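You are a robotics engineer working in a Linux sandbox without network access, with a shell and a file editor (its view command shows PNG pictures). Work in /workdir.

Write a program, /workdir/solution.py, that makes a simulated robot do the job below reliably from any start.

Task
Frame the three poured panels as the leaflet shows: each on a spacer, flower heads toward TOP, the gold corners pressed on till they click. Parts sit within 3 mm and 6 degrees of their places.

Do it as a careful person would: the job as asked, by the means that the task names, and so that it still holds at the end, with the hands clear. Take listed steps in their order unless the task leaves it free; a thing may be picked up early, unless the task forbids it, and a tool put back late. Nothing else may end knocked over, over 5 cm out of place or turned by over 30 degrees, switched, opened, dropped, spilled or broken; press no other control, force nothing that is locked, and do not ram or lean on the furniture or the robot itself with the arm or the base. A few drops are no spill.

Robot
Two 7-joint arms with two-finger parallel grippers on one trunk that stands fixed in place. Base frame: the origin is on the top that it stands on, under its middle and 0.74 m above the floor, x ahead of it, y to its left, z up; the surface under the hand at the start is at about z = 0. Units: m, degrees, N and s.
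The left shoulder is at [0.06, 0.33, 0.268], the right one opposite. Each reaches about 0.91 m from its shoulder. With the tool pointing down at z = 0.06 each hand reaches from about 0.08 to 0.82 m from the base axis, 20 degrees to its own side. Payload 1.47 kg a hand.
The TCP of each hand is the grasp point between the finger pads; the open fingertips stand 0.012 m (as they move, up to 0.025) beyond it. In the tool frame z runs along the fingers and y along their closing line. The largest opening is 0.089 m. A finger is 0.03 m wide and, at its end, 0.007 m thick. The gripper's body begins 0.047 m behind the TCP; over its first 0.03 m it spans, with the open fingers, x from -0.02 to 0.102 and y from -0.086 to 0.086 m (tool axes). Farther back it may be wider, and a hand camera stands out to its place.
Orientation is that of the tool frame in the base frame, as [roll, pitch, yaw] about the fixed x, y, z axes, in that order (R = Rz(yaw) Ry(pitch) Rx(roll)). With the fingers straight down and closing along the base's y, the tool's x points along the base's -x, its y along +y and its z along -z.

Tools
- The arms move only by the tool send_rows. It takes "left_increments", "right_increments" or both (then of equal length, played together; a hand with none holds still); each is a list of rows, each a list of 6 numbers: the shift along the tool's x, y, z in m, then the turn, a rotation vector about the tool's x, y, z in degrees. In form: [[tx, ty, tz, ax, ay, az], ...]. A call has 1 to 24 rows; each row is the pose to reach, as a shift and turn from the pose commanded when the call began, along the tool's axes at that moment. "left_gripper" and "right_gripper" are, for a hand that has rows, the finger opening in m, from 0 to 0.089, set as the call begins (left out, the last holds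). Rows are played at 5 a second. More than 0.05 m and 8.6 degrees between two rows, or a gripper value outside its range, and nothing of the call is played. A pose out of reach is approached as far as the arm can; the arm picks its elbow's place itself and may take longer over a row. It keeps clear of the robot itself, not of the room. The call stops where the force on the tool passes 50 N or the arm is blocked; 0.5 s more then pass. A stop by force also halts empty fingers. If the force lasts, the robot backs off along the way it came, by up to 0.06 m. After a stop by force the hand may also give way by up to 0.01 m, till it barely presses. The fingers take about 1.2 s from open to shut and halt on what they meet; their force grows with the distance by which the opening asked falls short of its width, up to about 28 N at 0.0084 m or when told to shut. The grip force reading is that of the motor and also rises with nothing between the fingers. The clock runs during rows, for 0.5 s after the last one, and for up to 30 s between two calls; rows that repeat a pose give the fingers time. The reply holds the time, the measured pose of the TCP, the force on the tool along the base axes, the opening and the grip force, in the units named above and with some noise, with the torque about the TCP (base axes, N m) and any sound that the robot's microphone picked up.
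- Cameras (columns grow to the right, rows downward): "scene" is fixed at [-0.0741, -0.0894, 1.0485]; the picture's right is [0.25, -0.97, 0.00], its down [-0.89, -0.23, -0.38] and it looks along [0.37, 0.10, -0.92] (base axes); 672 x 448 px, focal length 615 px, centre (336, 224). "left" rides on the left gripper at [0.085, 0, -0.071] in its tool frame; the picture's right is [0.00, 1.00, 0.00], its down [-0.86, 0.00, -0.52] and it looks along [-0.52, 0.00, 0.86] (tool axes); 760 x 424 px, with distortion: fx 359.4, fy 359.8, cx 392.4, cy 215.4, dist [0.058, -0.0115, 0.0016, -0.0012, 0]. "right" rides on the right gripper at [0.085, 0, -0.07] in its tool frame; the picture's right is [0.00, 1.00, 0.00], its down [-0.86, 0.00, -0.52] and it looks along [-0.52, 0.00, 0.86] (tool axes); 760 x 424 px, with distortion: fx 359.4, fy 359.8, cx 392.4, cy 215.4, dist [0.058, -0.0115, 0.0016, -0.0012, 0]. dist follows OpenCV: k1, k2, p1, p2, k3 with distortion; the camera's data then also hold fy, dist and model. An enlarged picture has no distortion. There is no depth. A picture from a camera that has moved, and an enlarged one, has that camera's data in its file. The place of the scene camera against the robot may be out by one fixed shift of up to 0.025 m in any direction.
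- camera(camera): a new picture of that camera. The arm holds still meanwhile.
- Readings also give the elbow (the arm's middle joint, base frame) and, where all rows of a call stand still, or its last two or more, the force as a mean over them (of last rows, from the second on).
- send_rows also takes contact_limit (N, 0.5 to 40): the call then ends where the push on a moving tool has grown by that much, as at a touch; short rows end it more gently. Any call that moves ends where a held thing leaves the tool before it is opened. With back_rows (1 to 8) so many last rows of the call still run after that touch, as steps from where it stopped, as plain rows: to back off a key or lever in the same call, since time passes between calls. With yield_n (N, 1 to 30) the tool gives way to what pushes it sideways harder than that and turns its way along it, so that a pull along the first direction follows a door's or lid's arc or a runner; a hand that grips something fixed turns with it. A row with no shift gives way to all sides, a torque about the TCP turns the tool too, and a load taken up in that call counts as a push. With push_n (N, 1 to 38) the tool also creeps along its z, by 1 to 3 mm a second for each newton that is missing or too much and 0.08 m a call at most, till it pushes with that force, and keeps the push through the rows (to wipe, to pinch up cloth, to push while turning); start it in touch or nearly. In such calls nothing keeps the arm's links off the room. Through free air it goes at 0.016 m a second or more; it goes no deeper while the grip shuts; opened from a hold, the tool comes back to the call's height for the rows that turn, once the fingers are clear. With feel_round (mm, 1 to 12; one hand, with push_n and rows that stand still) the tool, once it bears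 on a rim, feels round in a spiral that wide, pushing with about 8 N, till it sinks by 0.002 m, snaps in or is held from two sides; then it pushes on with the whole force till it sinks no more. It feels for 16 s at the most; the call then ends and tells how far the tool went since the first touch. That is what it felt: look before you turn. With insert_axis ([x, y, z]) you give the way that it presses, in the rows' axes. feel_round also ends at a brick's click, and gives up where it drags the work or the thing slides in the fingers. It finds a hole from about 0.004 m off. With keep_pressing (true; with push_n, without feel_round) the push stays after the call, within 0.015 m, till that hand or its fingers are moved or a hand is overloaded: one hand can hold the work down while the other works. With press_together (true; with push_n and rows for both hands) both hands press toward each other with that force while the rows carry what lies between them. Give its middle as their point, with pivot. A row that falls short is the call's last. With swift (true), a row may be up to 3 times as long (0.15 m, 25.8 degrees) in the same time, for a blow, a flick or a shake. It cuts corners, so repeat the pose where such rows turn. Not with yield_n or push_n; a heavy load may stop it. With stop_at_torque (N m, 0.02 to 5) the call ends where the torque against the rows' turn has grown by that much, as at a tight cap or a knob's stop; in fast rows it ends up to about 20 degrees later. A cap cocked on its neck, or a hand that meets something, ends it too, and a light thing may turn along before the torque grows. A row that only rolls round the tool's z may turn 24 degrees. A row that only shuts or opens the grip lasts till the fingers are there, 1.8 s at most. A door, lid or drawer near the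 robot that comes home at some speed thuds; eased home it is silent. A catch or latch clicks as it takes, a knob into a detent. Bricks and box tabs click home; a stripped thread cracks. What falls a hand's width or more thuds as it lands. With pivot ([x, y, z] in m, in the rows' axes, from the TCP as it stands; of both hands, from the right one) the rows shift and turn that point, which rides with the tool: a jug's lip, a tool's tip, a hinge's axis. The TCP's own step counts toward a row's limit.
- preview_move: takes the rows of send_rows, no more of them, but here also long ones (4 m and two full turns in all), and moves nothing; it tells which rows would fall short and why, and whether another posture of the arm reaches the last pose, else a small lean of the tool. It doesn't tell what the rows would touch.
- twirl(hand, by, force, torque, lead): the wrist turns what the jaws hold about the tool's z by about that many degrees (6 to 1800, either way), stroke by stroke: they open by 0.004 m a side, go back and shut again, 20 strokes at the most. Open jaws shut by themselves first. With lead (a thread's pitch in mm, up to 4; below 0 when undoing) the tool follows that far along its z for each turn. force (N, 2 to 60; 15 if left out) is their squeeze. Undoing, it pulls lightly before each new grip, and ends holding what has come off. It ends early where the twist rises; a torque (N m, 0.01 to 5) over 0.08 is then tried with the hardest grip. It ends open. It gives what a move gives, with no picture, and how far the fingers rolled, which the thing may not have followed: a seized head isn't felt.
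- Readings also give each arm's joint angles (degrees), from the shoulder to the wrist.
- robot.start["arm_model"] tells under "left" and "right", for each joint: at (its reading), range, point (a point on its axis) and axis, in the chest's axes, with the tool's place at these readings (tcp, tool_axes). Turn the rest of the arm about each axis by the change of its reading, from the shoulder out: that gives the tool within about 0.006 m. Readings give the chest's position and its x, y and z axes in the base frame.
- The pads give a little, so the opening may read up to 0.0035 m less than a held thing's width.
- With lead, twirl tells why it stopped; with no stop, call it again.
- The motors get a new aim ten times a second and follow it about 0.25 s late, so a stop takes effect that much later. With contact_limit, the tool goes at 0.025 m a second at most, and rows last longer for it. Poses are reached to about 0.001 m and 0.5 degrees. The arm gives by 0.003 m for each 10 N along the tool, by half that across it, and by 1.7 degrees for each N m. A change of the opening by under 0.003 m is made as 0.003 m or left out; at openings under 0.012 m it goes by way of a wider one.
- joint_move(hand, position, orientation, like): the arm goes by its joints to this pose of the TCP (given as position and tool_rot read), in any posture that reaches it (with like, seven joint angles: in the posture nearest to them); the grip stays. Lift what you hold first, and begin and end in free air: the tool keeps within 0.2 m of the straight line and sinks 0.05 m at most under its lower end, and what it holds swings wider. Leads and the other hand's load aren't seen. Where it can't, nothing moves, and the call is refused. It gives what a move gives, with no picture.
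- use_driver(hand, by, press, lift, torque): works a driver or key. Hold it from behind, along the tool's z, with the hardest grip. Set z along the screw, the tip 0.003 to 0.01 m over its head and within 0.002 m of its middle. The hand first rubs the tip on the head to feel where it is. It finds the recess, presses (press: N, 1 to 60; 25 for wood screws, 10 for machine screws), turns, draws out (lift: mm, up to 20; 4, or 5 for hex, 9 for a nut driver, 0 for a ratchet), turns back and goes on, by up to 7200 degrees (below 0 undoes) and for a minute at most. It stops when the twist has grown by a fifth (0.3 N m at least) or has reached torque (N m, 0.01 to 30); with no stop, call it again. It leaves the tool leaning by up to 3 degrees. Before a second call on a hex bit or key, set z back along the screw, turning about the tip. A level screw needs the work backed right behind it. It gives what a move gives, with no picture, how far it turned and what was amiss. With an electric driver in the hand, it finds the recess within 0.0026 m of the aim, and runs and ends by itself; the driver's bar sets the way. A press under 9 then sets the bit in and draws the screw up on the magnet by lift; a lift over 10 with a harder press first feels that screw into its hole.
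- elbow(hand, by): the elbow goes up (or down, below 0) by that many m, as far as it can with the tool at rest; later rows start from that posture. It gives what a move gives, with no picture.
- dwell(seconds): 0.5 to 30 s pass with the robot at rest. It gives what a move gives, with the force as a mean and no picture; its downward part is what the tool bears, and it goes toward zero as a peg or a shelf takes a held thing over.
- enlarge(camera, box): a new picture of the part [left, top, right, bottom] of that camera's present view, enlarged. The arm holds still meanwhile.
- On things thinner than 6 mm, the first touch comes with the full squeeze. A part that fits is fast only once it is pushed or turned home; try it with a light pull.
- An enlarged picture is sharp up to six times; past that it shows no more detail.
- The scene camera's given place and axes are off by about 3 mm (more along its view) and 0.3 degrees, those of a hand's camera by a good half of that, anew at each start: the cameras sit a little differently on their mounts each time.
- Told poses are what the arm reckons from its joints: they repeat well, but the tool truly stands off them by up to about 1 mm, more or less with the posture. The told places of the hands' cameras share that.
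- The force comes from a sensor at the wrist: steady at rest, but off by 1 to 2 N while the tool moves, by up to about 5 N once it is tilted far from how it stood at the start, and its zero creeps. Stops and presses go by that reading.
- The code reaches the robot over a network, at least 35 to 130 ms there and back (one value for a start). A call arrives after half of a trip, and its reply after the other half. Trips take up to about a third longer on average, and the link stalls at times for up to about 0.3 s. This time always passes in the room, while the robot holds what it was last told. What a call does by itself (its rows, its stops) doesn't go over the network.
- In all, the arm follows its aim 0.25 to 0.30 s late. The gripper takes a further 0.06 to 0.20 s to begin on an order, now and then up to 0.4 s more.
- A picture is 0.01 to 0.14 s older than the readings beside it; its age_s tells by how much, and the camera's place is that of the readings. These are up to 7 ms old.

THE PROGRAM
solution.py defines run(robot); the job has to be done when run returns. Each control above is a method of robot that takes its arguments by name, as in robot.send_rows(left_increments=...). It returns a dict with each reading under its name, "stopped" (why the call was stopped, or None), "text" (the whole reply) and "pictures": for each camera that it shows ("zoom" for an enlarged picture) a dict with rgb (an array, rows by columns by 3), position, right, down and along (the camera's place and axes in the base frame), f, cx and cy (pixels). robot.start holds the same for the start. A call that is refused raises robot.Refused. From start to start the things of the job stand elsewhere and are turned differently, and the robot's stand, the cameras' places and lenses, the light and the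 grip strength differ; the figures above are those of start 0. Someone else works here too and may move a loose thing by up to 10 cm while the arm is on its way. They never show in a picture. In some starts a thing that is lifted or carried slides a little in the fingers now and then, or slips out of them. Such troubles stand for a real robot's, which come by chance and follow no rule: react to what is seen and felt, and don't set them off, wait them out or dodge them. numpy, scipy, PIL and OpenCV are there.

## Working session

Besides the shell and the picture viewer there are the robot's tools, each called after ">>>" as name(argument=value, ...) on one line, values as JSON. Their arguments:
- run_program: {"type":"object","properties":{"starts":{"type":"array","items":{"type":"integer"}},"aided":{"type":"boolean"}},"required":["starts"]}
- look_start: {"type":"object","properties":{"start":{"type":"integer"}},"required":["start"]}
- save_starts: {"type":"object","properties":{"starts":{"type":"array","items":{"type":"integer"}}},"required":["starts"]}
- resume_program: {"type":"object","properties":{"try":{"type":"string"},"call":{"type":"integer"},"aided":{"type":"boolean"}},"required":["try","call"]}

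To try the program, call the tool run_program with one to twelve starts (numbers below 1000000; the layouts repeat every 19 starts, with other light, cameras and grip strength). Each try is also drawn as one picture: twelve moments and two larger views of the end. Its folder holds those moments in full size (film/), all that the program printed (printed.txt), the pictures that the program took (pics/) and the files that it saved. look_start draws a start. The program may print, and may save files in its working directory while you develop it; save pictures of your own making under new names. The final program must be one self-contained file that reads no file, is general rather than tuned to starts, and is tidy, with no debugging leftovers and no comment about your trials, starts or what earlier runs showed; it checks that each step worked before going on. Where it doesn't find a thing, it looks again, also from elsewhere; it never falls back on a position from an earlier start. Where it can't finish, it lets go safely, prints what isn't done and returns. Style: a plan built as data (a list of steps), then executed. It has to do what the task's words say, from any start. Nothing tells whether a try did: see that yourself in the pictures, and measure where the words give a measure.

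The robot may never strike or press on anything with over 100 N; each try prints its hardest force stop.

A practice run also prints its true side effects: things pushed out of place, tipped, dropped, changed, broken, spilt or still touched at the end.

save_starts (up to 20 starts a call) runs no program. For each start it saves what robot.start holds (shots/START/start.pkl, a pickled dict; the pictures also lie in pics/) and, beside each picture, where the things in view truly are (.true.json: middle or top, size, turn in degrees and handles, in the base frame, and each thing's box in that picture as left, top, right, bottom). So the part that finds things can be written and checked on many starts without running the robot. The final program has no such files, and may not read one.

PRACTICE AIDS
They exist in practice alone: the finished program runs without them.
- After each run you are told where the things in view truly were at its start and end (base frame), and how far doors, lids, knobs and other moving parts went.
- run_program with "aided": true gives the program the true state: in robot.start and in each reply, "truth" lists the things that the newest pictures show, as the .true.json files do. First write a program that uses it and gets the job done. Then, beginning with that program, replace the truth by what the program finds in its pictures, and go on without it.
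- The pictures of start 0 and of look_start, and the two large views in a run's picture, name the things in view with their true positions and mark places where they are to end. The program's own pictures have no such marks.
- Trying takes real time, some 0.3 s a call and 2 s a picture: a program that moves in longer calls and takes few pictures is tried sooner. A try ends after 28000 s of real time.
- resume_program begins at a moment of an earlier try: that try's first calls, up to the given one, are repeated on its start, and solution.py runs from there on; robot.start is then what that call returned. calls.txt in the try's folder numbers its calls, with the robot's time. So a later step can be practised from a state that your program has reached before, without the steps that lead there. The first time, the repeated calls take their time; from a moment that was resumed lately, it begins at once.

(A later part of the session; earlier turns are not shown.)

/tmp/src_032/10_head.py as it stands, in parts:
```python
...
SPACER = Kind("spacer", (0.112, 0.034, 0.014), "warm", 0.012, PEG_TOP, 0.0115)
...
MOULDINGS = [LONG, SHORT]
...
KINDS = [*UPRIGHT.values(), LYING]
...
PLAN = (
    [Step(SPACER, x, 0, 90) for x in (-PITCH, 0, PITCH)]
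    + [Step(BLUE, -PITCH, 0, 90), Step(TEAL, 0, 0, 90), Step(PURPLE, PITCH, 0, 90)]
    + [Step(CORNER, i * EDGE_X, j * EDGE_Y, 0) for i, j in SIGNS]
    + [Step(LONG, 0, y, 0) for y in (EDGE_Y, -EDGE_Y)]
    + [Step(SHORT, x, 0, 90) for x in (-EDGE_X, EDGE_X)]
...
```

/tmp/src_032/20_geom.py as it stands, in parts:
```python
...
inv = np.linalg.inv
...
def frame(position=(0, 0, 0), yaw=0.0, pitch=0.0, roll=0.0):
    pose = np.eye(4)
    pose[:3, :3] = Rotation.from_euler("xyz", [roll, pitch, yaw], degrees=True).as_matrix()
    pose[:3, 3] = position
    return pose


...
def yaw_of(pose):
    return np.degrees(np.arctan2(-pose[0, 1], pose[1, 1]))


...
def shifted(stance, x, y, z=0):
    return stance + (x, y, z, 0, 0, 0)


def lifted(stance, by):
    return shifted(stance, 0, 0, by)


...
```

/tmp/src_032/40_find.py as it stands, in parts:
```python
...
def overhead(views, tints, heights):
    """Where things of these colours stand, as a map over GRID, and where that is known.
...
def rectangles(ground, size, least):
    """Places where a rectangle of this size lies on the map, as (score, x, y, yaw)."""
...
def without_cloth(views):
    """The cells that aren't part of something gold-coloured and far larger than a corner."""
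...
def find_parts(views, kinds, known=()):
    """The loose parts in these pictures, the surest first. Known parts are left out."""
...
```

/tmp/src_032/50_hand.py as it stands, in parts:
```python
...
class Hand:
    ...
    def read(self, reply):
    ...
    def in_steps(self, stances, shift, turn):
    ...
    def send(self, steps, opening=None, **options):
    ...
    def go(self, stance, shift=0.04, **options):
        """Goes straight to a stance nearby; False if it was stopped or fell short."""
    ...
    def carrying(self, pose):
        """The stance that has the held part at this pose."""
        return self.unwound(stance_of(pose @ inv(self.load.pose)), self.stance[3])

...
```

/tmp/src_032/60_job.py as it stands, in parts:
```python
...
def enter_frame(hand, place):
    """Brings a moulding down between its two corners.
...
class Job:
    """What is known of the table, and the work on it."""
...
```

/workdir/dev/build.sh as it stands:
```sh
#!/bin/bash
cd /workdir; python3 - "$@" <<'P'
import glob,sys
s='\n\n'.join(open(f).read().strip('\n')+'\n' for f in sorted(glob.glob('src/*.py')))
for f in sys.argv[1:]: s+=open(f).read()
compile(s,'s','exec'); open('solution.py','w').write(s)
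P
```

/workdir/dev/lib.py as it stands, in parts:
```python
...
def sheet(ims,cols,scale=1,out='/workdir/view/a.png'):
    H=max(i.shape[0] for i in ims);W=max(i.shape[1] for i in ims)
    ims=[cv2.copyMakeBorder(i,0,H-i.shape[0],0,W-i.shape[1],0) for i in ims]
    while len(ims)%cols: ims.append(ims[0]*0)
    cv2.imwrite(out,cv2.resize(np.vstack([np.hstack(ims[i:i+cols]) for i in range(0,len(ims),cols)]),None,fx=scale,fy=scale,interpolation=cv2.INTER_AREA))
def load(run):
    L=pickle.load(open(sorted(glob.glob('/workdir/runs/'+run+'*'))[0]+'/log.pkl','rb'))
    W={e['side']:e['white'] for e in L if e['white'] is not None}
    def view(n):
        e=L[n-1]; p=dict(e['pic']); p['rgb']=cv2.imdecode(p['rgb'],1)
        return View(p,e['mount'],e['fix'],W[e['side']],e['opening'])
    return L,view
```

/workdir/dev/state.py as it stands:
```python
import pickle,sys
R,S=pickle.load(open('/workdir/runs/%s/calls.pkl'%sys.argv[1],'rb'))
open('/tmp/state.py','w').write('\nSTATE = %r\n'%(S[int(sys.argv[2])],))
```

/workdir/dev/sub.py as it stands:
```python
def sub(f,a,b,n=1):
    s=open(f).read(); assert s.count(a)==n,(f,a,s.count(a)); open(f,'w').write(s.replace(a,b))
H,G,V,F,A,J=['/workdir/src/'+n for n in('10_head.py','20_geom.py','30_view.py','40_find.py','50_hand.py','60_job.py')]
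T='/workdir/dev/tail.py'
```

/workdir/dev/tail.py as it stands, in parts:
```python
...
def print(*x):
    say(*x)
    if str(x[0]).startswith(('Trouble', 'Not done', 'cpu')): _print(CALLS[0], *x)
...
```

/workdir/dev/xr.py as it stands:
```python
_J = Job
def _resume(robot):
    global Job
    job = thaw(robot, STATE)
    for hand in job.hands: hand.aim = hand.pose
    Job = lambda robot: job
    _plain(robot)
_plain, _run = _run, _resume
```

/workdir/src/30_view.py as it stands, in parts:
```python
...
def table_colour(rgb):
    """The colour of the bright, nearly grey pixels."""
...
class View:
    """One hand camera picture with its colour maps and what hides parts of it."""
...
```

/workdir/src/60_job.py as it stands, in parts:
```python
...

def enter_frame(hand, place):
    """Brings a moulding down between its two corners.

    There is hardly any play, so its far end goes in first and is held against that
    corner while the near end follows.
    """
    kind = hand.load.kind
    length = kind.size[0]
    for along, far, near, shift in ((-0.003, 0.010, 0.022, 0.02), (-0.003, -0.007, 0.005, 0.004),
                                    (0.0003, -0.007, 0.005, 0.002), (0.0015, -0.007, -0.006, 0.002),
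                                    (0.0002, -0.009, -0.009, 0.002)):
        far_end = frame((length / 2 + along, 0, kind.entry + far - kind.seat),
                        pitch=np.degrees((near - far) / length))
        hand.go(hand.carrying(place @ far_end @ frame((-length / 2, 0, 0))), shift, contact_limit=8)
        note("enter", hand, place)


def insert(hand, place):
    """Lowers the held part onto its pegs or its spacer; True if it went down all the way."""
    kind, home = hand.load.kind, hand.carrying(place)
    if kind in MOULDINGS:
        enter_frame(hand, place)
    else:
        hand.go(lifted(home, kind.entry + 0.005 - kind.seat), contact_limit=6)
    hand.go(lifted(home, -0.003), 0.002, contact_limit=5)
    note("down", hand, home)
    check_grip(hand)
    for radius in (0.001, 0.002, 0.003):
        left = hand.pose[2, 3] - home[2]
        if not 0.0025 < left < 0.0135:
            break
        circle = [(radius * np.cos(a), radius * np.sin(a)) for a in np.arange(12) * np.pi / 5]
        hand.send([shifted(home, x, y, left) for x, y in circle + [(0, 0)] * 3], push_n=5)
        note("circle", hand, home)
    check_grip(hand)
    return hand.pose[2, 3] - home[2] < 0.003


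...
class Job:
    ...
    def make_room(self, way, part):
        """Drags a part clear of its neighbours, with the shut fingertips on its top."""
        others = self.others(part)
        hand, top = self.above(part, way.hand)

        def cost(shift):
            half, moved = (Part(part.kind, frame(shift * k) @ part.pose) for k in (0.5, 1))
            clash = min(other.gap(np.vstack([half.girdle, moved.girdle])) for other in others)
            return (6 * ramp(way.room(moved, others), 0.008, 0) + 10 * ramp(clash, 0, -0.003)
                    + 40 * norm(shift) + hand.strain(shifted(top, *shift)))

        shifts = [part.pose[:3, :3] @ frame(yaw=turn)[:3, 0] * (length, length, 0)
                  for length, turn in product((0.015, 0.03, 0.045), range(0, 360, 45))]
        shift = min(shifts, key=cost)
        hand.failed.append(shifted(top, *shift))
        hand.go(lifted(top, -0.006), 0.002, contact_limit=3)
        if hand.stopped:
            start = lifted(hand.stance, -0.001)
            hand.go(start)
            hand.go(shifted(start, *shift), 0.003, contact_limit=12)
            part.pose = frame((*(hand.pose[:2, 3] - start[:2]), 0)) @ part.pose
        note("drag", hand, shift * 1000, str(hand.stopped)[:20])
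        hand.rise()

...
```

View /workdir/view/b1.png

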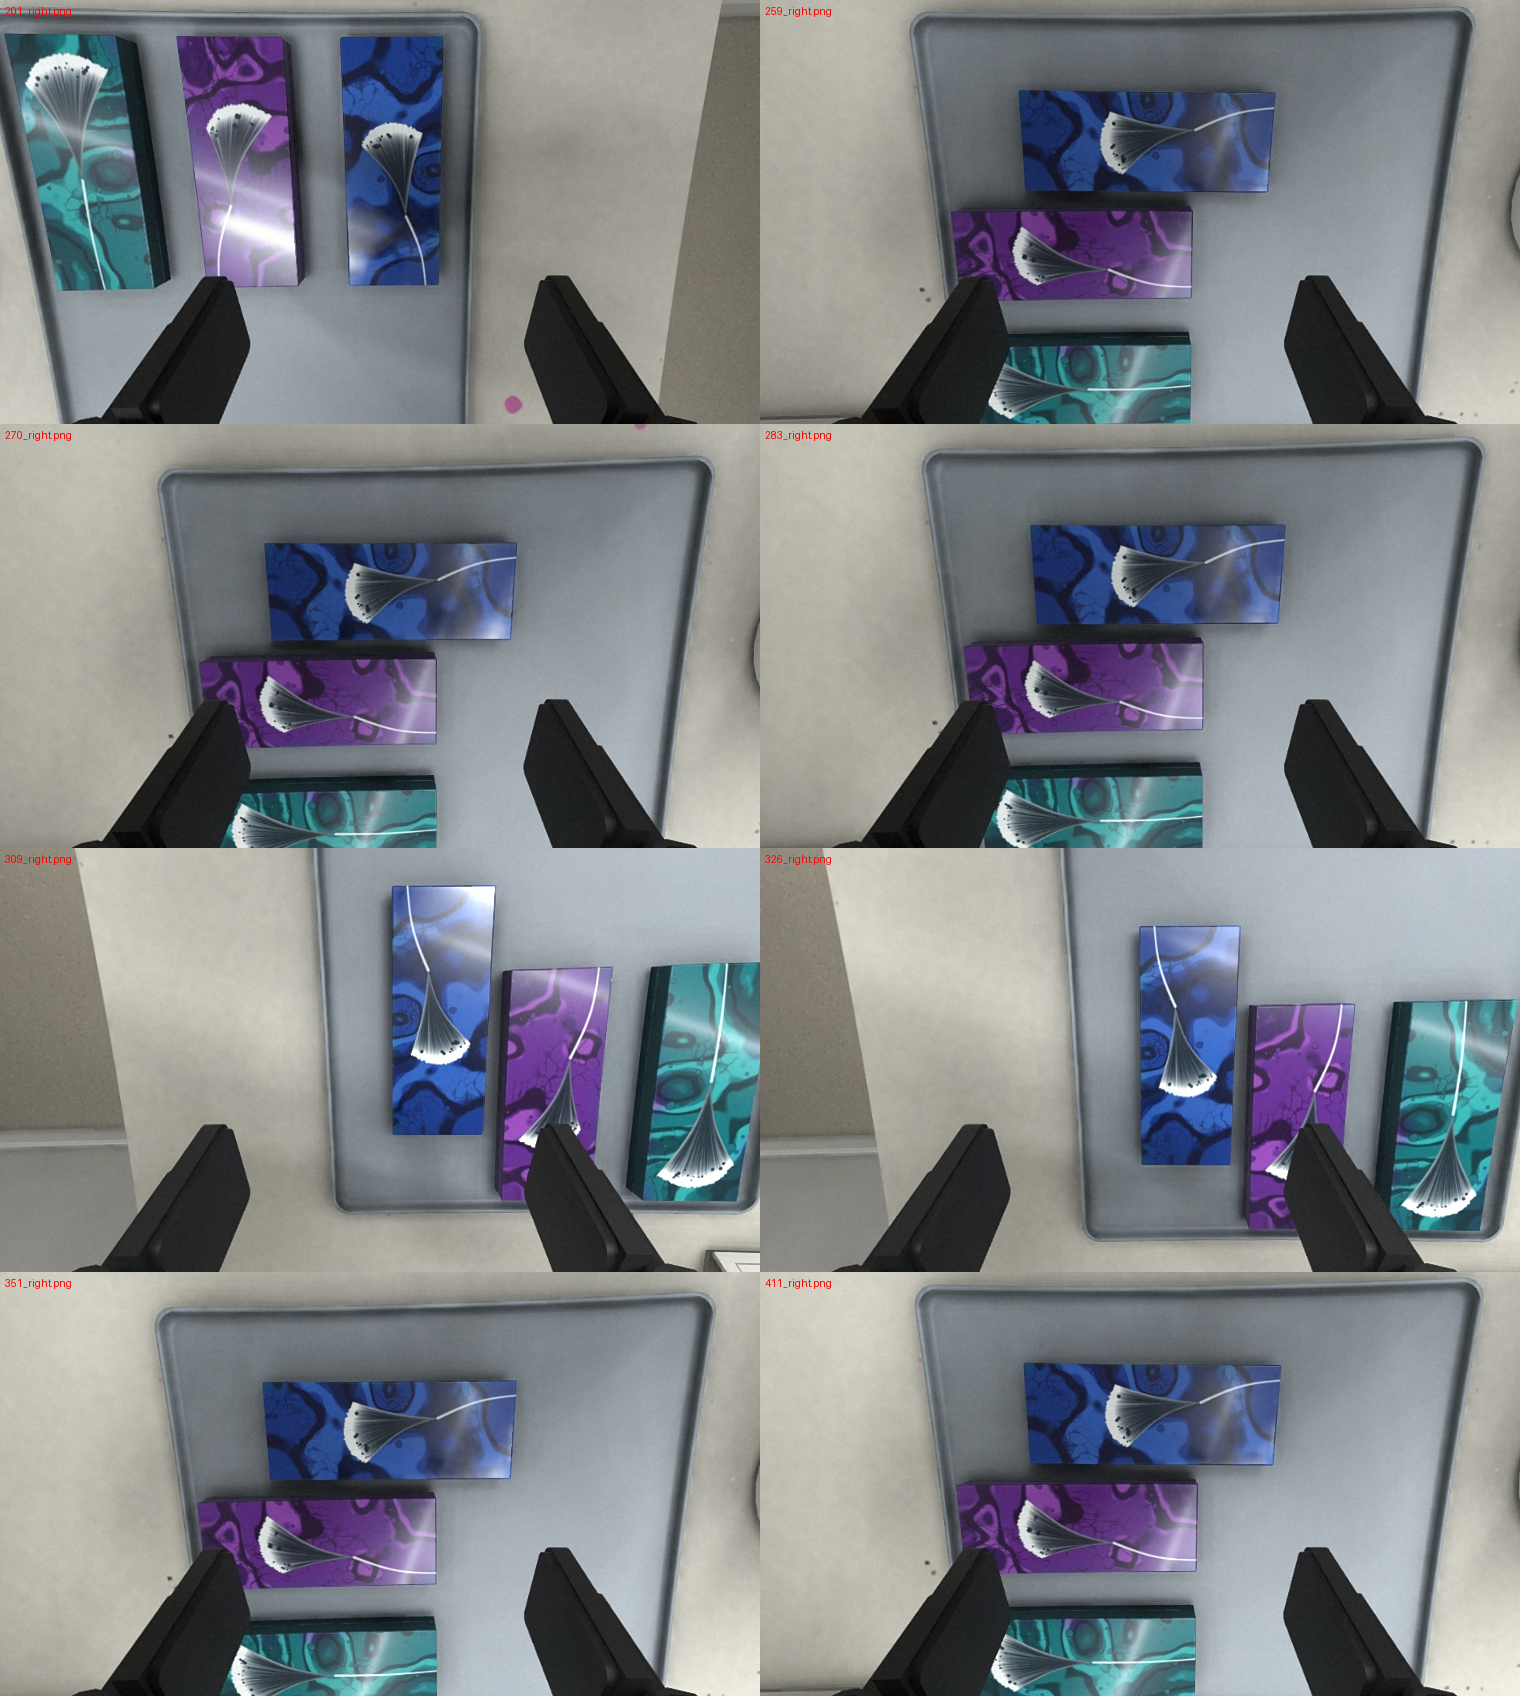

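View /workdir/view/b2.png

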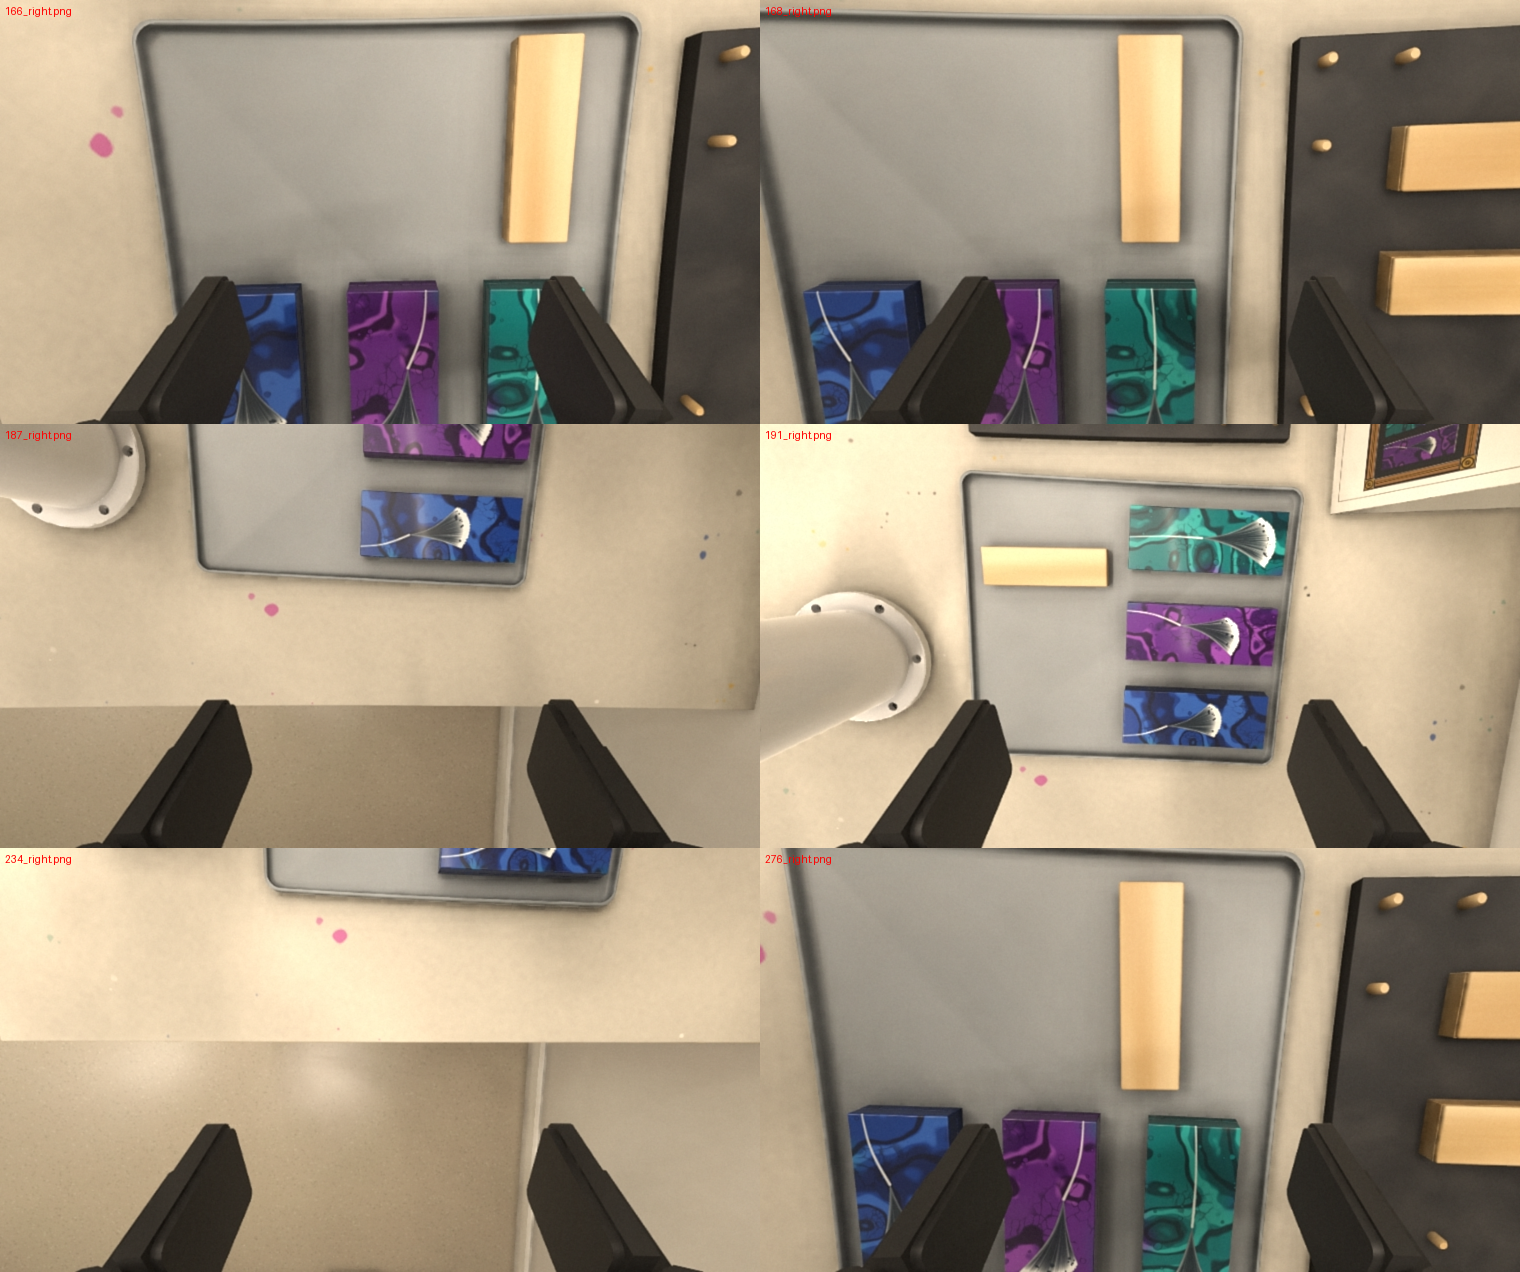

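```bash
cd /workdir && grep -B3 -A2 " drag " runs/02[0-9]*/log.txt runs/03*/log.txt | grep -E "drag|sight" | cut -c6-150 | head -60; cat > dev/tidylib.py <<'EOF'
exec(open('/workdir/dev/lib.py').read())
import json,os
def note(*a): pass
def pic(run,n):
    f=glob.glob(f'/workdir/runs/{run}/pics/{n:03d}_*.png'); f=[x for x in f if 'scene' not in x][0]
    p=json.load(open(f[:-4]+'.json')); p['rgb']=cv2.imread(f)[:,:,::-1].copy(); p['side']=f.split('_')[-1][:-4]; return p
def numbers(run): return sorted({int(os.path.basename(f).split('_')[0]) for f in glob.glob(f'/workdir/runs/{run}/pics/*.png')})
MOUNT=np.eye(4); MOUNT[:3,:3]=Rotation.from_matrix(np.column_stack([[0,1,0],[-.857,0,-.515],[-.515,0,.857]])).as_matrix(); MOUNT[:3,3]=(.085,0,-.0705)
def whites(run):
    P=[pic(run,n) for n in numbers(run)[1:8]]
    return {s:np.median([table_colour(p['rgb']) for p in P if p['side']==s],0) for s in('left','right')}
def tviews(run,ns,opening=.089):
    W=whites(run); P=[pic(run,n) for n in ns]
    return [View(p,MOUNT,np.eye(4),W[p['side']],opening) for p in P]
EOF
cat > /tmp/t.py <<'EOF'
exec(open('/workdir/dev/tidylib.py').read())
V=tviews('032_start205',[183,187,191,196,203,208,212])
for p in find_parts(V,KINDS): print(p.kind.name,p.pose[:2,3].round(3),round(yaw_of(p.pose)))
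g,_=overhead(V,['warm'],(.005,.012)); al=without_cloth(V); gold,_=overhead(V,['gold'],(.01,))
print(sorted(rectangles(g,SPACER.size,.3),reverse=True)[:8])
sheet([cv2.cvtColor((x*255).clip(0,255).astype(np.uint8)[::-1,::-1],cv2.COLOR_GRAY2BGR) for x in (g,gold,al*1.0)],1,1.4)
EOF
rm -f view/a.png; python3 /tmp/t.py
```

```text
028_start75/log.txt-107/17 R sight  spacer [ 188. -570.    4.] 1.00 err [-0.3 -0.1] yaw -0 tilt 0 z [0.004, 0.018]
028_start75/log.txt:113/17 R drag   [12.78  7.86  0.  ] None
028_start75/log.txt-119/18 R sight  spacer [ 187. -570.    4.] 1.00 err [ 0.7 -0.1] yaw -1 tilt 0 z [0.004, 0.018]
029_start94/log.txt-106/17 R sight  spacer [ 187. -571.    4.] 1.00 err [0.  0.7] yaw -0 tilt 0 z [0.004, 0.018]
029_start94/log.txt:112/17 R drag   [12.76  7.88  0.  ] None
029_start94/log.txt-118/18 R sight  spacer [ 187. -570.    4.] 1.00 err [ 0.8 -0.2] yaw -0 tilt 0 z [0.004, 0.018]
031_start151/log.txt-106/17 R sight  spacer [ 188. -570.    4.] 1.00 err [ 0.7 -0. ] yaw -1 tilt 0 z [0.004, 0.018]
031_start151/log.txt:112/17 R drag   [12.79  7.83  0.  ] None
031_start151/log.txt-118/18 R sight  spacer [ 187. -569.    4.] 1.00 err [1.1 0.5] yaw -0 tilt 0 z [0.004, 0.018]
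031_start151/log.txt-120/19 R sight  spacer [ 187. -569.    4.] 1.00 err [0.7 0.6] yaw -1 tilt 0 z [0.004, 0.018]
031_start151/log.txt:128/19 R drag   [12.8   7.82  0.  ] None
031_start151/log.txt-134/20 R sight  spacer [ 188. -569.    4.] 1.00 err [0.3 0.7] yaw -0 tilt 0 z [0.004, 0.018]
031_start151/log.txt-136/21 R sight  spacer [ 188. -569.    4.] 1.00 err [0.5 0.7] yaw -1 tilt 0 z [0.004, 0.018]
031_start151/log.txt:144/21 R drag   [ 3.53 14.58  0.  ] None
031_start151/log.txt-150/22 R sight  spacer [ 188. -570.    4.] 1.00 err [0.2 0.6] yaw -1 tilt 0 z [0.004, 0.018]
031_start151/log.txt-152/23 R sight  spacer [ 188. -570.    4.] 1.00 err [0.1 0.6] yaw -1 tilt 0 z [0.004, 0.018]
031_start151/log.txt:158/23 R drag   [ 3.53 14.58  0.  ] None
031_start151/log.txt-164/24 R sight  spacer [ 188. -569.    4.] 1.00 err [0.  0.3] yaw -0 tilt 0 z [0.004, 0.018]
031_start151/log.txt-166/25 R sight  spacer [ 188. -569.    4.] 1.00 err [0.  0.4] yaw -1 tilt 0 z [0.004, 0.018]
031_start151/log.txt:174/25 R drag   [-7.79 12.82  0.  ] None
031_start151/log.txt-180/26 R sight  spacer [ 188. -569.    4.] 1.00 err [-0.3  0.3] yaw -0 tilt 0 z [0.004, 0.018]
031_start151/log.txt-182/27 R sight  spacer [ 188. -569.    4.] 1.00 err [-0.3 -0. ] yaw -1 tilt 0 z [0.004, 0.018]
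031_start151/log.txt:188/27 R drag   [-7.82 12.8   0.  ] None
031_start151/log.txt-194/28 R sight  spacer [ 188. -568.    4.] 1.00 err [0.4 0.9] yaw -0 tilt 0 z [0.004, 0.018]
031_start151/log.txt-196/29 R sight  spacer [ 188. -568.    4.] 1.00 err [0.2 0.6] yaw -1 tilt 0 z [0.004, 0.018]
031_start151/log.txt:204/29 R drag   [25.58 15.67  0.  ] None
031_start151/log.txt-210/30 R sight  spacer [ 208. -546.    4.] 1.00 err [-0.1  0.2] yaw -0 tilt 0 z [0.004, 0.018]
031_start151/log.txt-834/87 R sight  short moulding SIDE [ 423. -256.    4.] 0.86 err [-6.6  2.2] yaw 0 tilt 0 z [0.012, 0.036]
031_start151/log.txt:840/87 R drag   [44.44  7.06  0.  ] None
031_start151/log.txt-849/88 R sight  short moulding [ 420. -254.   13.] 0.67 err [1. 0.] yaw 0 tilt 0 z [0.012, 0.036]
031_start151/log.txt-851/89 R sight  short moulding SIDE [ 421. -249.    4.] 0.88 err [-7.1 -1.8] yaw 0 tilt 0 z [0.012, 0.036]
031_start151/log.txt:857/89 R drag   [44.42  7.19  0.  ] None
031_start151/log.txt-866/90 R sight  short moulding SIDE [ 425. -244.   28.] 0.48 err [12.   5.8] yaw 0 tilt 0 z [0.012, 0.036]
031_start151/log.txt-870/91 R sight  short moulding [ 421. -256.   14.] 0.68 err [ 3.  -0.1] yaw 0 tilt 0 z [0.012, 0.036]
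031_start151/log.txt-874/92 R sight  short moulding SIDE [ 421. -250.    4.] 0.87 err [-0.7  1.7] yaw 0 tilt 0 z [0.012, 0.036]
031_start151/log.txt:880/92 R drag   [ 8.81 12.14  0.  ] None
031_start151/log.txt-886/93 R sight  short moulding [ 420. -256.   14.] 0.76 err [4.  0.1] yaw 0 tilt 0 z [0.012, 0.036]
031_start151/log.txt-888/94 R sight  short moulding SIDE [ 421. -251.    4.] 0.86 err [-5.3 -1.3] yaw 0 tilt 0 z [0.012, 0.036]
031_start151/log.txt:894/94 R drag   [12.16 -8.79  0.  ] None
031_start151/log.txt-900/95 R sight  short moulding SIDE [ 422. -252.    4.] 0.83 err [-3.4  1.9] yaw -0 tilt 0 z [0.012, 0.036]
031_start151/log.txt-902/96 R sight  short moulding SIDE [ 422. -250.    4.] 0.87 err [-1.5  1.9] yaw 0 tilt 0 z [0.012, 0.036]
031_start151/log.txt:908/96 R drag   [12.15 -8.8   0.  ] None
031_start151/log.txt-914/97 R sight  short moulding SIDE [ 421. -255.    4.] 0.76 err [-1.9 -1.2] yaw 0 tilt 0 z [0.012, 0.036]
031_start151/log.txt-916/98 R sight  short moulding SIDE [ 421. -253.    4.] 0.86 err [-3.2 -1.3] yaw 0 tilt 0 z [0.012, 0.036]
031_start151/log.txt:922/98 R drag   [14.81  2.38  0.  ] None
031_start151/log.txt-928/99 R sight  short moulding SIDE [ 422. -254.    4.] 0.77 err [-5.5  2.2] yaw 0 tilt 0 z [0.012, 0.036]
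031_start151/log.txt-930/100 R sight  short moulding SIDE [ 422. -250.    4.] 0.86 err [-1.5  2. ] yaw 0 tilt 0 z [0.012, 0.036]
031_start151/log.txt:936/100 R drag   [14.81  2.36  0.  ] None
031_start151/log.txt-990/110 R sight  short moulding SIDE [ 421. -251.    4.] 0.86 err [-1.8  1.8] yaw -0 tilt 0 z [0.012, 0.036]
031_start151/log.txt:996/110 R drag   [17.65 24.26  0.  ] None
031_start151/log.txt-1002/111 R sight  short moulding [ 419. -254.   14.] 0.79 err [1.1 0.9] yaw 0 tilt 0 z [0.012, 0.036]
031_start151/log.txt-1004/112 R sight  short moulding SIDE [ 421. -251.    4.] 0.87 err [-5.3 -1.7] yaw 0 tilt 0 z [0.012, 0.036]
031_start151/log.txt:1010/112 R drag   [ 8.8  12.15  0.  ] None
031_start151/log.txt-1016/113 R sight  short moulding SIDE [ 422. -251.    4.] 0.78 err [-2.6  1.9] yaw 0 tilt 0 z [0.012, 0.036]
031_start151/log.txt-1018/114 R sight  short moulding SIDE [ 422. -250.    4.] 0.87 err [-1.5  2. ] yaw 0 tilt 0 z [0.012, 0.036]
031_start151/log.txt:1024/114 R drag   [ 24.29 -17.61   0.  ] None
031_start151/log.txt-1030/115 R sight  short moulding [ 420. -251.   14.] 0.73 err [-1.   0.2] yaw 0 tilt 0 z [0.012, 0.036]
031_start151/log.txt-1032/116 R sight  short moulding SIDE [ 421. -251.    4.] 0.86 err [-5.2 -1.4] yaw 0 tilt 0 z [0.012, 0.036]
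031_start151/log.txt:1038/116 R drag   [29.62  4.78  0.  ] None
031_start151/log.txt-1044/117 R sight  short moulding SIDE [ 422. -247.   17.] 0.74 err [5.9 3. ] yaw 0 tilt 0 z [0.012, 0.036]
short moulding [0.31 0.33] 0
long moulding [0.31 0.43] 0
short moulding [0.31 0.28] 0
long moulding [0.31 0.38] 0
corner [0.42 0.31] 90
purple panel [ 0.39 -0.3 ] 177
blue panel [ 0.38 -0.39] 177
corner [0.35 0.21] 148
corner [0.48 0.31] 39
corner [0.3  0.22] 51
spacer [ 0.25 -0.02] 88
spacer [ 0.32 -0.03] 92
teal panel [ 0.39 -0.22] 177
[(np.float32(0.813945), np.float64(0.24600000000000016), np.float64(-0.023999999999999244), np.float64(88.23529411764706)), (np.float32(0.79133433), np.float64(0.32200000000000023), np.float64(-0.025999999999999246), np.float64(91.76470588235294)), (np.float32(0.58321905), np.float64(0.32600000000000023), np.float64(0.5320000000000012), np.float64(56.470588235294116)), (np.float32(0.5666253), np.float64(0.2800000000000002), np.float64(0.5120000000000012), np.float64(172.94117647058823)), (np.float32(0.5643174), np.float64(0.2660000000000002), np.float64(0.6900000000000014), np.float64(14.117647058823529)), (np.float32(0.5457588), np.float64(0.20600000000000013), np.float64(0.5720000000000013), np.float64(158.8235294117647)), (np.float32(0.51911986), np.float64(0.45800000000000035), np.float64(0.31000000000000105), np.float64(7.0588235294117645)), (np.float32(0.5177648), np.float64(0.24000000000000016), np.float64(-0.24399999999999944), np.float64(0.0))]
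```

View /workdir/view/a.png

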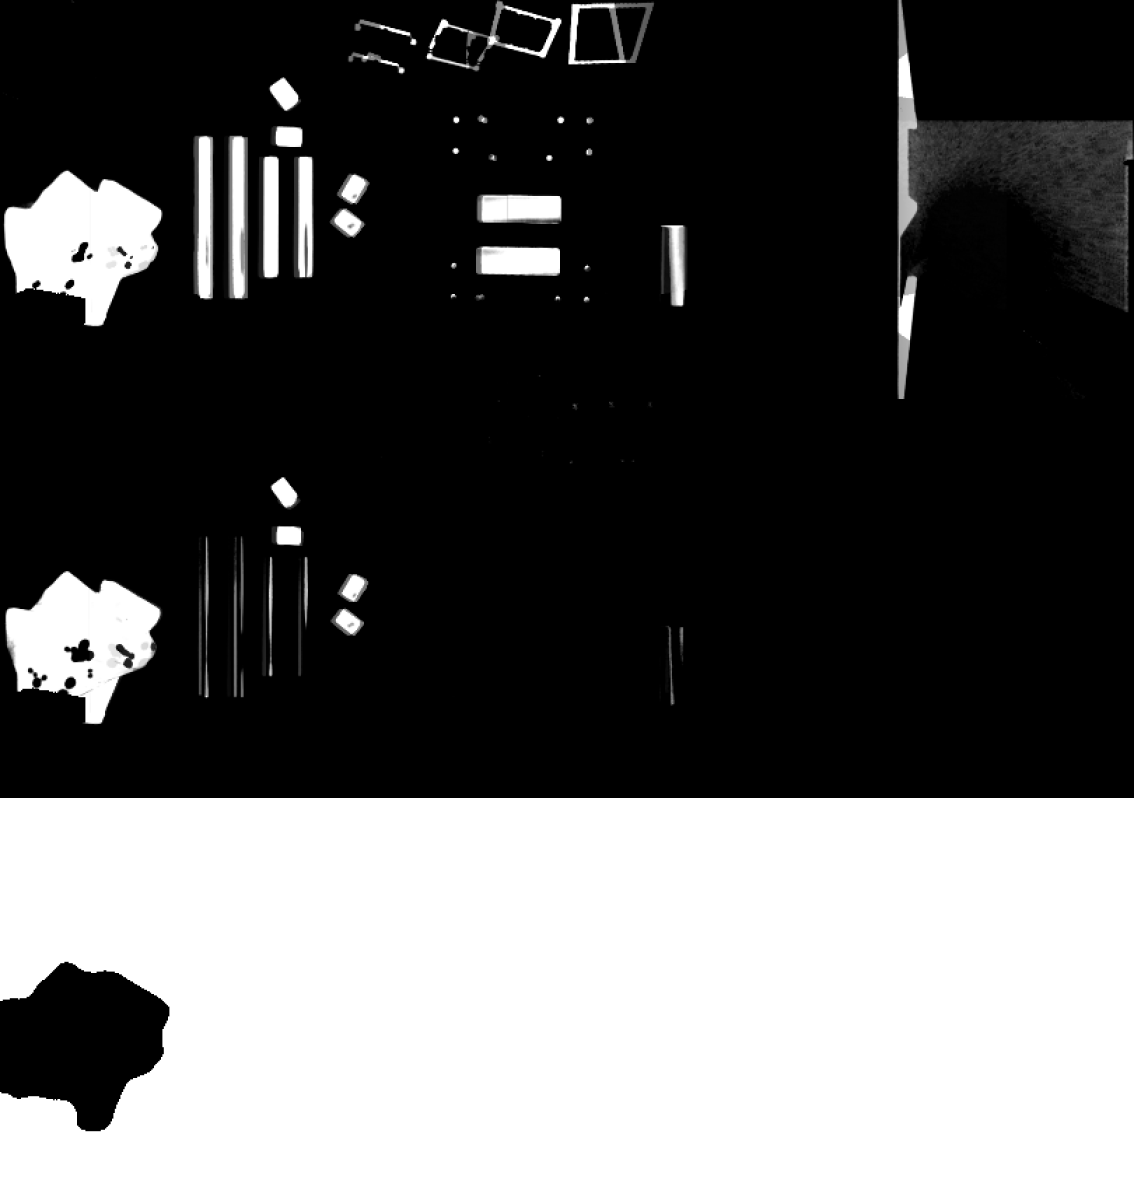

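```bash
cd /workdir && cat > /tmp/ed.py <<'EOF'
exec(open('/workdir/dev/sub.py').read())
s=open(J).read()
a=s.index('def enter_frame'); b=s.index('    hand.go(lifted(home, -0.003), 0.002, contact_limit=5)')
s=s[:a]+'''def enter_frame(hand, place):
    """Brings a moulding down between its two corners.

    There is hardly any play, so its far end goes in first, feels for that corner
    and is held against it while the near end follows.
    """
    kind = hand.load.kind
    length = kind.size[0]

    def move(along, far, near, shift, limit=8):
        far_end = frame((length / 2 + along, 0, kind.entry + far - kind.seat),
                        pitch=np.degrees((near - far) / length))
        stance = hand.carrying(place @ far_end @ frame((-length / 2, 0, 0)))
        hand.go(stance, shift, contact_limit=limit)
        note("enter", hand, place)

    move(-0.003, 0.010, 0.022, 0.02)
    move(-0.003, -0.007, 0.005, 0.004)
    move(0.003, -0.007, 0.005, 0.0007, limit=2.5)
    felt = np.clip((inv(place) @ hand.pose @ hand.load.pose)[0, 3], 0, 0.003)
    move(felt + 0.0012, -0.007, -0.006, 0.002)
    move(felt, -0.009, -0.009, 0.002)


def insert(hand, place):
    """Lowers the held part onto its pegs or its spacer; True if it went down all the way."""
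    kind, home = hand.load.kind, hand.carrying(place)
    if kind in MOULDINGS:
        enter_frame(hand, place)
    else:
        hand.go(lifted(home, kind.entry + 0.005 - kind.seat), contact_limit=6)
'''+s[b:]
open(J,'w').write(s)
sub(J,'''            start = lifted(hand.stance, -0.001)
            hand.go(start)
            hand.go(shifted(start, *shift), 0.003, contact_limit=12)
            part.pose = frame((*(hand.pose[:2, 3] - start[:2]), 0)) @ part.pose
''','''            touch = hand.stance
            hand.send([touch] * 6 + hand.in_steps([shifted(touch, *shift)], 0.003, 8), push_n=6)
            note("down", hand, touch)
            part.pose = frame((*(hand.pose[:2, 3] - touch[:2]), 0)) @ part.pose
''')
EOF
python3 /tmp/ed.py; grep -n "^----" runs/031_start151/log.txt | head -5; cat > /tmp/stop.py <<'EOF'
_do2 = Job.do
def _stop(job, step):
    if PLAN.index(step) >= STOP_AT: raise SystemExit
    return _do2(job, step)
Job.do = _stop
EOF
python3 dev/state.py 033_start202 558; dev/build.sh dev/tail.py /tmp/state.py dev/xr.py; grep -n "^558 \|^559 " runs/033_start202/calls.txt;  grep -c REFUSED runs/033_start202/log.txt; grep -m3 -n REFUSED runs/033_start202/log.txt
```

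```text
4:---- call 68 step 0 spacer
14:---- call 100 step 1 spacer
58:---- call 235 step 2 spacer
68:---- call 266 step 3 blue panel
78:---- call 299 step 4 teal panel
558:558 881.0 s send_rows
559:559 883.0 s joint_move
1
179:    REFUSED 668 joint_move left [ 0.14 -0.14  0.11] [-180.    8.  -87.] it found no way there; nothing moved
```

>>> resume_program(try="033_start202", call=558, aided=true)

```text
start 202: the program ran to its end; ended at 1257 s after 261 calls; force stops 0; side effects: none; picture: runs/034_start202/film.png
truly, at the start (base frame, m): backing board middle [0.206, -0.094, 0.012], turned -86.0 degrees; spacer block middle [0.224, -0.321, 0.011], turned -90.0 degrees; blue canvas panel middle [0.376, -0.492, 0.012], turned -90.0 degrees; spacer block middle [0.224, -0.406, 0.011], turned -90.0 degrees; teal canvas panel middle [0.377, -0.322, 0.012], turned -90.0 degrees; spacer block middle [0.223, -0.491, 0.011], turned -90.0 degrees; purple canvas panel middle [0.377, -0.407, 0.012], turned -90.0 degrees; long moulding middle [0.312, 0.325, 0.016], turned -180.0 degrees; long moulding middle [0.312, 0.277, 0.016], turned -180.0 degrees; short moulding middle [0.312, 0.229, 0.016], turned -180.0 degrees; short moulding middle [0.312, 0.181, 0.016], turned -180.0 degrees; corner block middle [0.481, 0.242, 0.012], turned -12.0 degrees; corner block middle [0.332, 0.142, 0.016], turned -25.0 degrees; corner block middle [0.402, 0.128, 0.021], turned -90.0 degrees; panel tray middle [0.309, -0.407, 0.006], turned -90.0 degrees; triptych leaflet middle [0.591, -0.184, 0.133], turned -93.0 degrees
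truly, at the end (base frame, m): backing board middle [0.208, -0.095, 0.012], turned -87.0 degrees; blue canvas panel middle [0.204, -0.025, 0.028], turned -87.0 degrees; teal canvas panel middle [0.208, -0.094, 0.028], turned -86.0 degrees; purple canvas panel middle [0.214, -0.165, 0.028], turned -86.0 degrees; long moulding middle [0.304, -0.089, 0.024], turned -87.0 degrees; long moulding middle [0.114, -0.101, 0.024], turned 93.0 degrees; short moulding middle [0.202, 0.028, 0.024], turned -176.0 degrees; short moulding middle [0.216, -0.218, 0.024], turned -176.0 degrees; corner block middle [0.121, -0.224, 0.029], turned 94.0 degrees; corner block middle [0.311, -0.212, 0.029], turned 93.0 degrees; corner block middle [0.106, 0.023, 0.029], turned -86.0 degrees; yellow t-shirt middle [0.265, 0.505, 0.022], its own corners (two of the hem, then the upper outer ends) [[0.315, 0.529, 0.003], [0.261, 0.499, 0.002], [0.232, 0.567, 0.001], [0.309, 0.39, 0.001]], the middle of its top edge [0.219, 0.47, 0.002], 22% lying open; panel tray middle [0.309, -0.407, 0.006], turned -90.0 degrees
261 cpu 9 calls 261 pics 23
```

```bash
cd /workdir && grep -E "hover|enter|down|circle|STOP|way" runs/034_start202/log.txt | cut -c1-130; python3 dev/state.py 031_start151 100; dev/build.sh dev/tail.py /tmp/state.py dev/xr.py; printf 'STOP_AT = 2\n' >> solution.py; cat /tmp/stop.py >> solution.py; sed -i 's/raise SystemExit/raise Halt/' solution.py; cat >> solution.py <<'EOF'
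class Halt(Exception): pass
_run3 = run
def run(robot):
    try: _run3(robot)
    except Halt: pass
EOF
tail -22 solution.py > /tmp/tail22; grep -n "^100 \|^101 " runs/031_start151/calls.txt
```

```text
 49/8 L way    long moulding 180 0 0 0 0.6
 53/9 L way    long moulding 180 0 0 0 0.6
 67/10 L hover  long m [ 2.  -0.2  0.6 -0.2 -0.1] 77 0.96 err [0.2 0.6] yaw 0 tilt 0
 68/10 L enter  [-3.   0.  50.1  0.2  3.   0.1] F [ 0. -0. -1.] 
 69/10 L enter  [-2.8  0.4 33.   0.2  3.1  0.1] F [ 0. -0. -1.] 
 70/10 L enter  [ 1.4  0.6 32.7  0.2  3.1  0. ] F [ 0.  1. -0.] STOP
 71/10 L enter  [ 1.6 -0.4 27.4 -0.3  0.4 -0.1] F [ 0.  3. -1.] 
 72/10 L enter  [ 1.7 -0.3 26.2 -0.2 -0.2 -0.1] F [-0.  3.  1.] 
 73/10 L down   [-0.9 -1.   0.4] lean 0 F [-0.  0.  0.] 
 88/11 L way    long moulding 180 180 0 0 2.4
 96/12 L way    long moulding 180 180 0 0 2.4
110/13 L hover  long m [ 0.6 -0.2 -1.5  1.1 -0.1] 82 0.98 err [-0.1 -0.8] yaw 0 tilt 2
111/13 L enter  [-2.7  0.4 49.6  0.2  3.3  0.2] F [ 0. -0. -0.] 
112/13 L enter  [-2.8 -0.6 33.3 -0.3  3.   0.1] F [ 0.  0. -0.] 
113/13 L enter  [ 1.4 -0.3 33.6 -0.2  3.1  0.2] F [ 0. -1. -1.] STOP
114/13 L enter  [ 1.5 -0.  28.2  0.1  0.5  0.1] F [ 1. -3. -0.] 
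115/13 L enter  [ 1.7  0.2 25.3 -0.1 -0.2  0.2] F [ 0. -2.  0.] 
116/13 L down   [-0.1  1.2  0.3] lean -1 F [-0.  1.  1.] 
132/14 L way    short moulding 180 180 0 0 0.2
138/15 L way    short moulding 180 180 0 0 0.2
150/16 L hover  short  [ 1.5 -0.2  0.4  0.1 -0.1] 85 1.00 err [0.4 0.4] yaw 0 tilt 0
151/16 L enter  [-3.1 -0.5 49.5 -0.1  4.3  0. ] F [ 0. -0. -0.] 
152/16 L enter  [-3.2 -0.1 33.2 -0.1  4.3  0. ] F [ 0. -0. -0.] 
153/16 L enter  [ 1.9  0.2 33.3 -0.1  4.3 -0.1] F [ 1. -0. -0.] STOP
154/16 L enter  [ 2.2  0.3 27.8  0.3  0.5  0.1] F [3. 1. 0.] 
155/16 L enter  [ 2.1 -0.1 25.1  0.  -0.   0.1] F [ 1. -0. -1.] 
156/16 L down   [-0.9  0.2  0.3] lean 0 F [-0. -0.  0.] 
170/17 L way    short moulding 180 180 0 0 1.4
178/18 L way    short moulding 180 180 0 0 1.4
189/19 L hover  short  [ 1.6 -0.2  0.2  0.  -0.1] 85 1.00 err [ 0.3 -0.2] yaw -0 tilt 0
190/19 L enter  [-2.7  0.3 49.8 -0.   4.4  0.2] F [ 0. -0. -1.] 
191/19 L enter  [-2.9 -0.  32.8 -0.   4.3  0.2] F [ 0. -0. -1.] 
192/19 L enter  [ 2.2 -0.4 33.1 -0.1  3.9 -0.3] F [ 2.  0. -1.] STOP
193/19 L enter  [ 2.3 -0.1 28.  -0.1  0.6 -0.3] F [ 3.  0. -0.] 
194/19 L enter  [ 2.4  0.1 24.7 -0.2 -0.2  0.1] F [ 2. -0.  0.] 
195/19 L down   [-1.2 -0.   0.1] lean 0 F [-1. -1. -0.] 
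100:100 169.9 s send_rows
101:101 172.2 s send_rows
```

>>> resume_program(try="031_start151", call=100, aided=true)

```text
start 151: the program ran to its end; ended at 310 s after 88 calls; force stops 0; side effects: none; picture: runs/035_start151/film.png
truly, at the start (base frame, m): backing board middle [0.299, -0.272, 0.012], turned 9.0 degrees; spacer block middle [0.207, -0.487, 0.011], turned -103.0 degrees; blue canvas panel middle [0.317, -0.688, 0.012], turned -103.0 degrees; spacer block middle [0.187, -0.57, 0.011], turned -103.0 degrees; teal canvas panel middle [0.356, -0.523, 0.012], turned -103.0 degrees; spacer block middle [0.18, -0.617, 0.011], turned -103.0 degrees; purple canvas panel middle [0.336, -0.605, 0.012], turned -103.0 degrees; long moulding middle [0.327, 0.123, 0.016], turned 177.0 degrees; long moulding middle [0.324, 0.075, 0.016], turned 177.0 degrees; short moulding middle [0.322, 0.027, 0.016], turned 177.0 degrees; short moulding middle [0.319, -0.021, 0.016], turned 177.0 degrees; corner block middle [0.202, -0.041, 0.016], turned 74.0 degrees; corner block middle [0.286, -0.072, 0.021], turned -93.0 degrees; corner block middle [0.434, 0.015, 0.016], turned 80.0 degrees; corner block middle [0.389, -0.08, 0.016], turned -179.0 degrees; triptych leaflet middle [0.586, -0.2, 0.133], turned -92.0 degrees
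truly, at the end (base frame, m): backing board middle [0.299, -0.272, 0.012], turned 9.0 degrees; spacer block middle [0.23, -0.283, 0.019], turned 9.0 degrees; blue canvas panel middle [0.317, -0.688, 0.012], turned -103.0 degrees; spacer block middle [0.3, -0.272, 0.019], turned 9.0 degrees; teal canvas panel middle [0.356, -0.523, 0.012], turned -103.0 degrees; spacer block middle [0.18, -0.617, 0.011], turned -103.0 degrees; purple canvas panel middle [0.336, -0.605, 0.012], turned -103.0 degrees; long moulding middle [0.327, 0.123, 0.016], turned 177.0 degrees; long moulding middle [0.324, 0.075, 0.016], turned 177.0 degrees; short moulding middle [0.322, 0.027, 0.016], turned 177.0 degrees; short moulding middle [0.319, -0.021, 0.016], turned 177.0 degrees; corner block middle [0.202, -0.041, 0.016], turned 74.0 degrees; corner block middle [0.286, -0.072, 0.021], turned -93.0 degrees; corner block middle [0.434, 0.015, 0.016], turned 80.0 degrees; corner block middle [0.389, -0.08, 0.016], turned -179.0 degrees; triptych leaflet middle [0.586, -0.2, 0.133], turned -92.0 degrees
88 cpu 9 calls 88 pics 13
```

```bash
cd /workdir && grep -E "sight|drag|down|circle|STOP|way" runs/035_start151/log.txt | cut -c1-130
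```

```text
 43/8 R way    spacer 0 180 0 0 5.1
 48/9 R sight  spacer [ 187. -570.    4.] 1.00 err [0.2 0.1] yaw -1 tilt 0 z [0.004, 0.018]
 48/9 R way    spacer 0 180 0 0 5.1
 53/9 R down   [12.9  5.7 -0.1] lean 0 F [-3. -1.  6.] 
 53/9 R drag   [12.8   7.81  0.  ] None
 54/9 R way    spacer 180 180 0 0 0.5
 59/10 R sight  spacer [ 187. -569.    4.] 1.00 err [0.8 0.9] yaw -0 tilt 0 z [0.004, 0.018]
 61/11 R sight  spacer [ 188. -569.    4.] 1.00 err [0.5 0.5] yaw -1 tilt 0 z [0.004, 0.018]
 61/11 R way    spacer 0 180 0 0 4.0
 77/12 R down   [0.5 0.1 0.7] lean 0 F [-1.  0.  0.] 
```

```bash
cd /workdir && python3 - <<'EOF'
import pickle,numpy as np
np.set_printoptions(precision=3,suppress=True)
R,S=pickle.load(open('runs/031_start151/calls.pkl','rb'))
for c,n,k,r,p in R:
    if n=='send_rows' and (108<=c<=112 or 185<=c<=188 or 199<=c<=205):
        print(c,len(k['right_increments']),{a:b for a,b in k.items() if 'incr' not in a},np.array(r['right_position']),r['right_tool_rot'],r['right_ft_force'],r['right_grip_width'],str(r['stopped'])[:30])
EOF
grep -h " drag " runs/0[12]*/log.txt | wc -l; grep -l " drag " runs/*/log.txt
```

```text
109 3 {} [ 0.188 -0.57   0.062] [-179.8, 0.0, -13.6] [-0.6, -0.1, -0.2] 0.0 None
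110 15 {'contact_limit': 3} [ 0.188 -0.569  0.043] [-179.8, 0.0, -13.6] [-0.6, -0.2, 0.3] 0.0 stopped in row 13 (right hand)
111 2 {} [ 0.188 -0.57   0.042] [-179.8, 0.0, -13.6] [-1.1, 0.5, 2.6] 0.0 None
112 7 {'contact_limit': 12} [ 0.2   -0.563  0.042] [-179.9, 0.0, -13.6] [-2.9, -1.2, 4.1] 0.0 None
185 3 {} [ 0.188 -0.569  0.062] [180.0, 0.2, -13.9] [-0.5, 0.2, 0.2] 0.0 None
186 15 {'contact_limit': 3} [ 0.188 -0.569  0.043] [-180.0, 0.1, -13.3] [-0.3, 0.0, 0.4] 0.0 stopped in row 12 (right hand)
187 2 {} [ 0.188 -0.569  0.043] [-180.0, 0.1, -13.3] [-1.0, 0.7, 2.9] 0.0 None
188 7 {'contact_limit': 12} [ 0.181 -0.557  0.042] [179.8, 0.0, -13.3] [1.2, -1.7, 4.1] 0.0 None
201 3 {} [ 0.188 -0.568  0.062] [179.9, 0.0, -103.4] [-0.5, 0.2, 0.1] 0.0 None
202 15 {'contact_limit': 3} [ 0.188 -0.569  0.043] [179.9, 0.0, -103.4] [-0.5, 0.2, 0.7] 0.0 stopped in row 13 (right hand)
203 2 {} [ 0.188 -0.569  0.043] [179.9, 0.0, -103.4] [-0.8, 0.5, 2.6] 0.0 None
204 12 {'contact_limit': 12} [ 0.214 -0.553  0.043] [179.9, -0.1, -103.4] [-1.9, -1.1, 2.5] 0.0 None
205 3 {} [ 0.213 -0.552  0.109] [180.0, -0.1, -103.4] [-0.6, 0.3, 0.0] 0.0 None
74
runs/019_start0/log.txt
runs/019_start23/log.txt
runs/019_start28/log.txt
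runs/019_start29/log.txt
runs/019_start3/log.txt
runs/019_start36/log.txt
runs/019_start37/log.txt
runs/028_start75/log.txt
runs/029_start94/log.txt
runs/031_start151/log.txt
runs/031_start85/log.txt
runs/035_start151/log.txt
```

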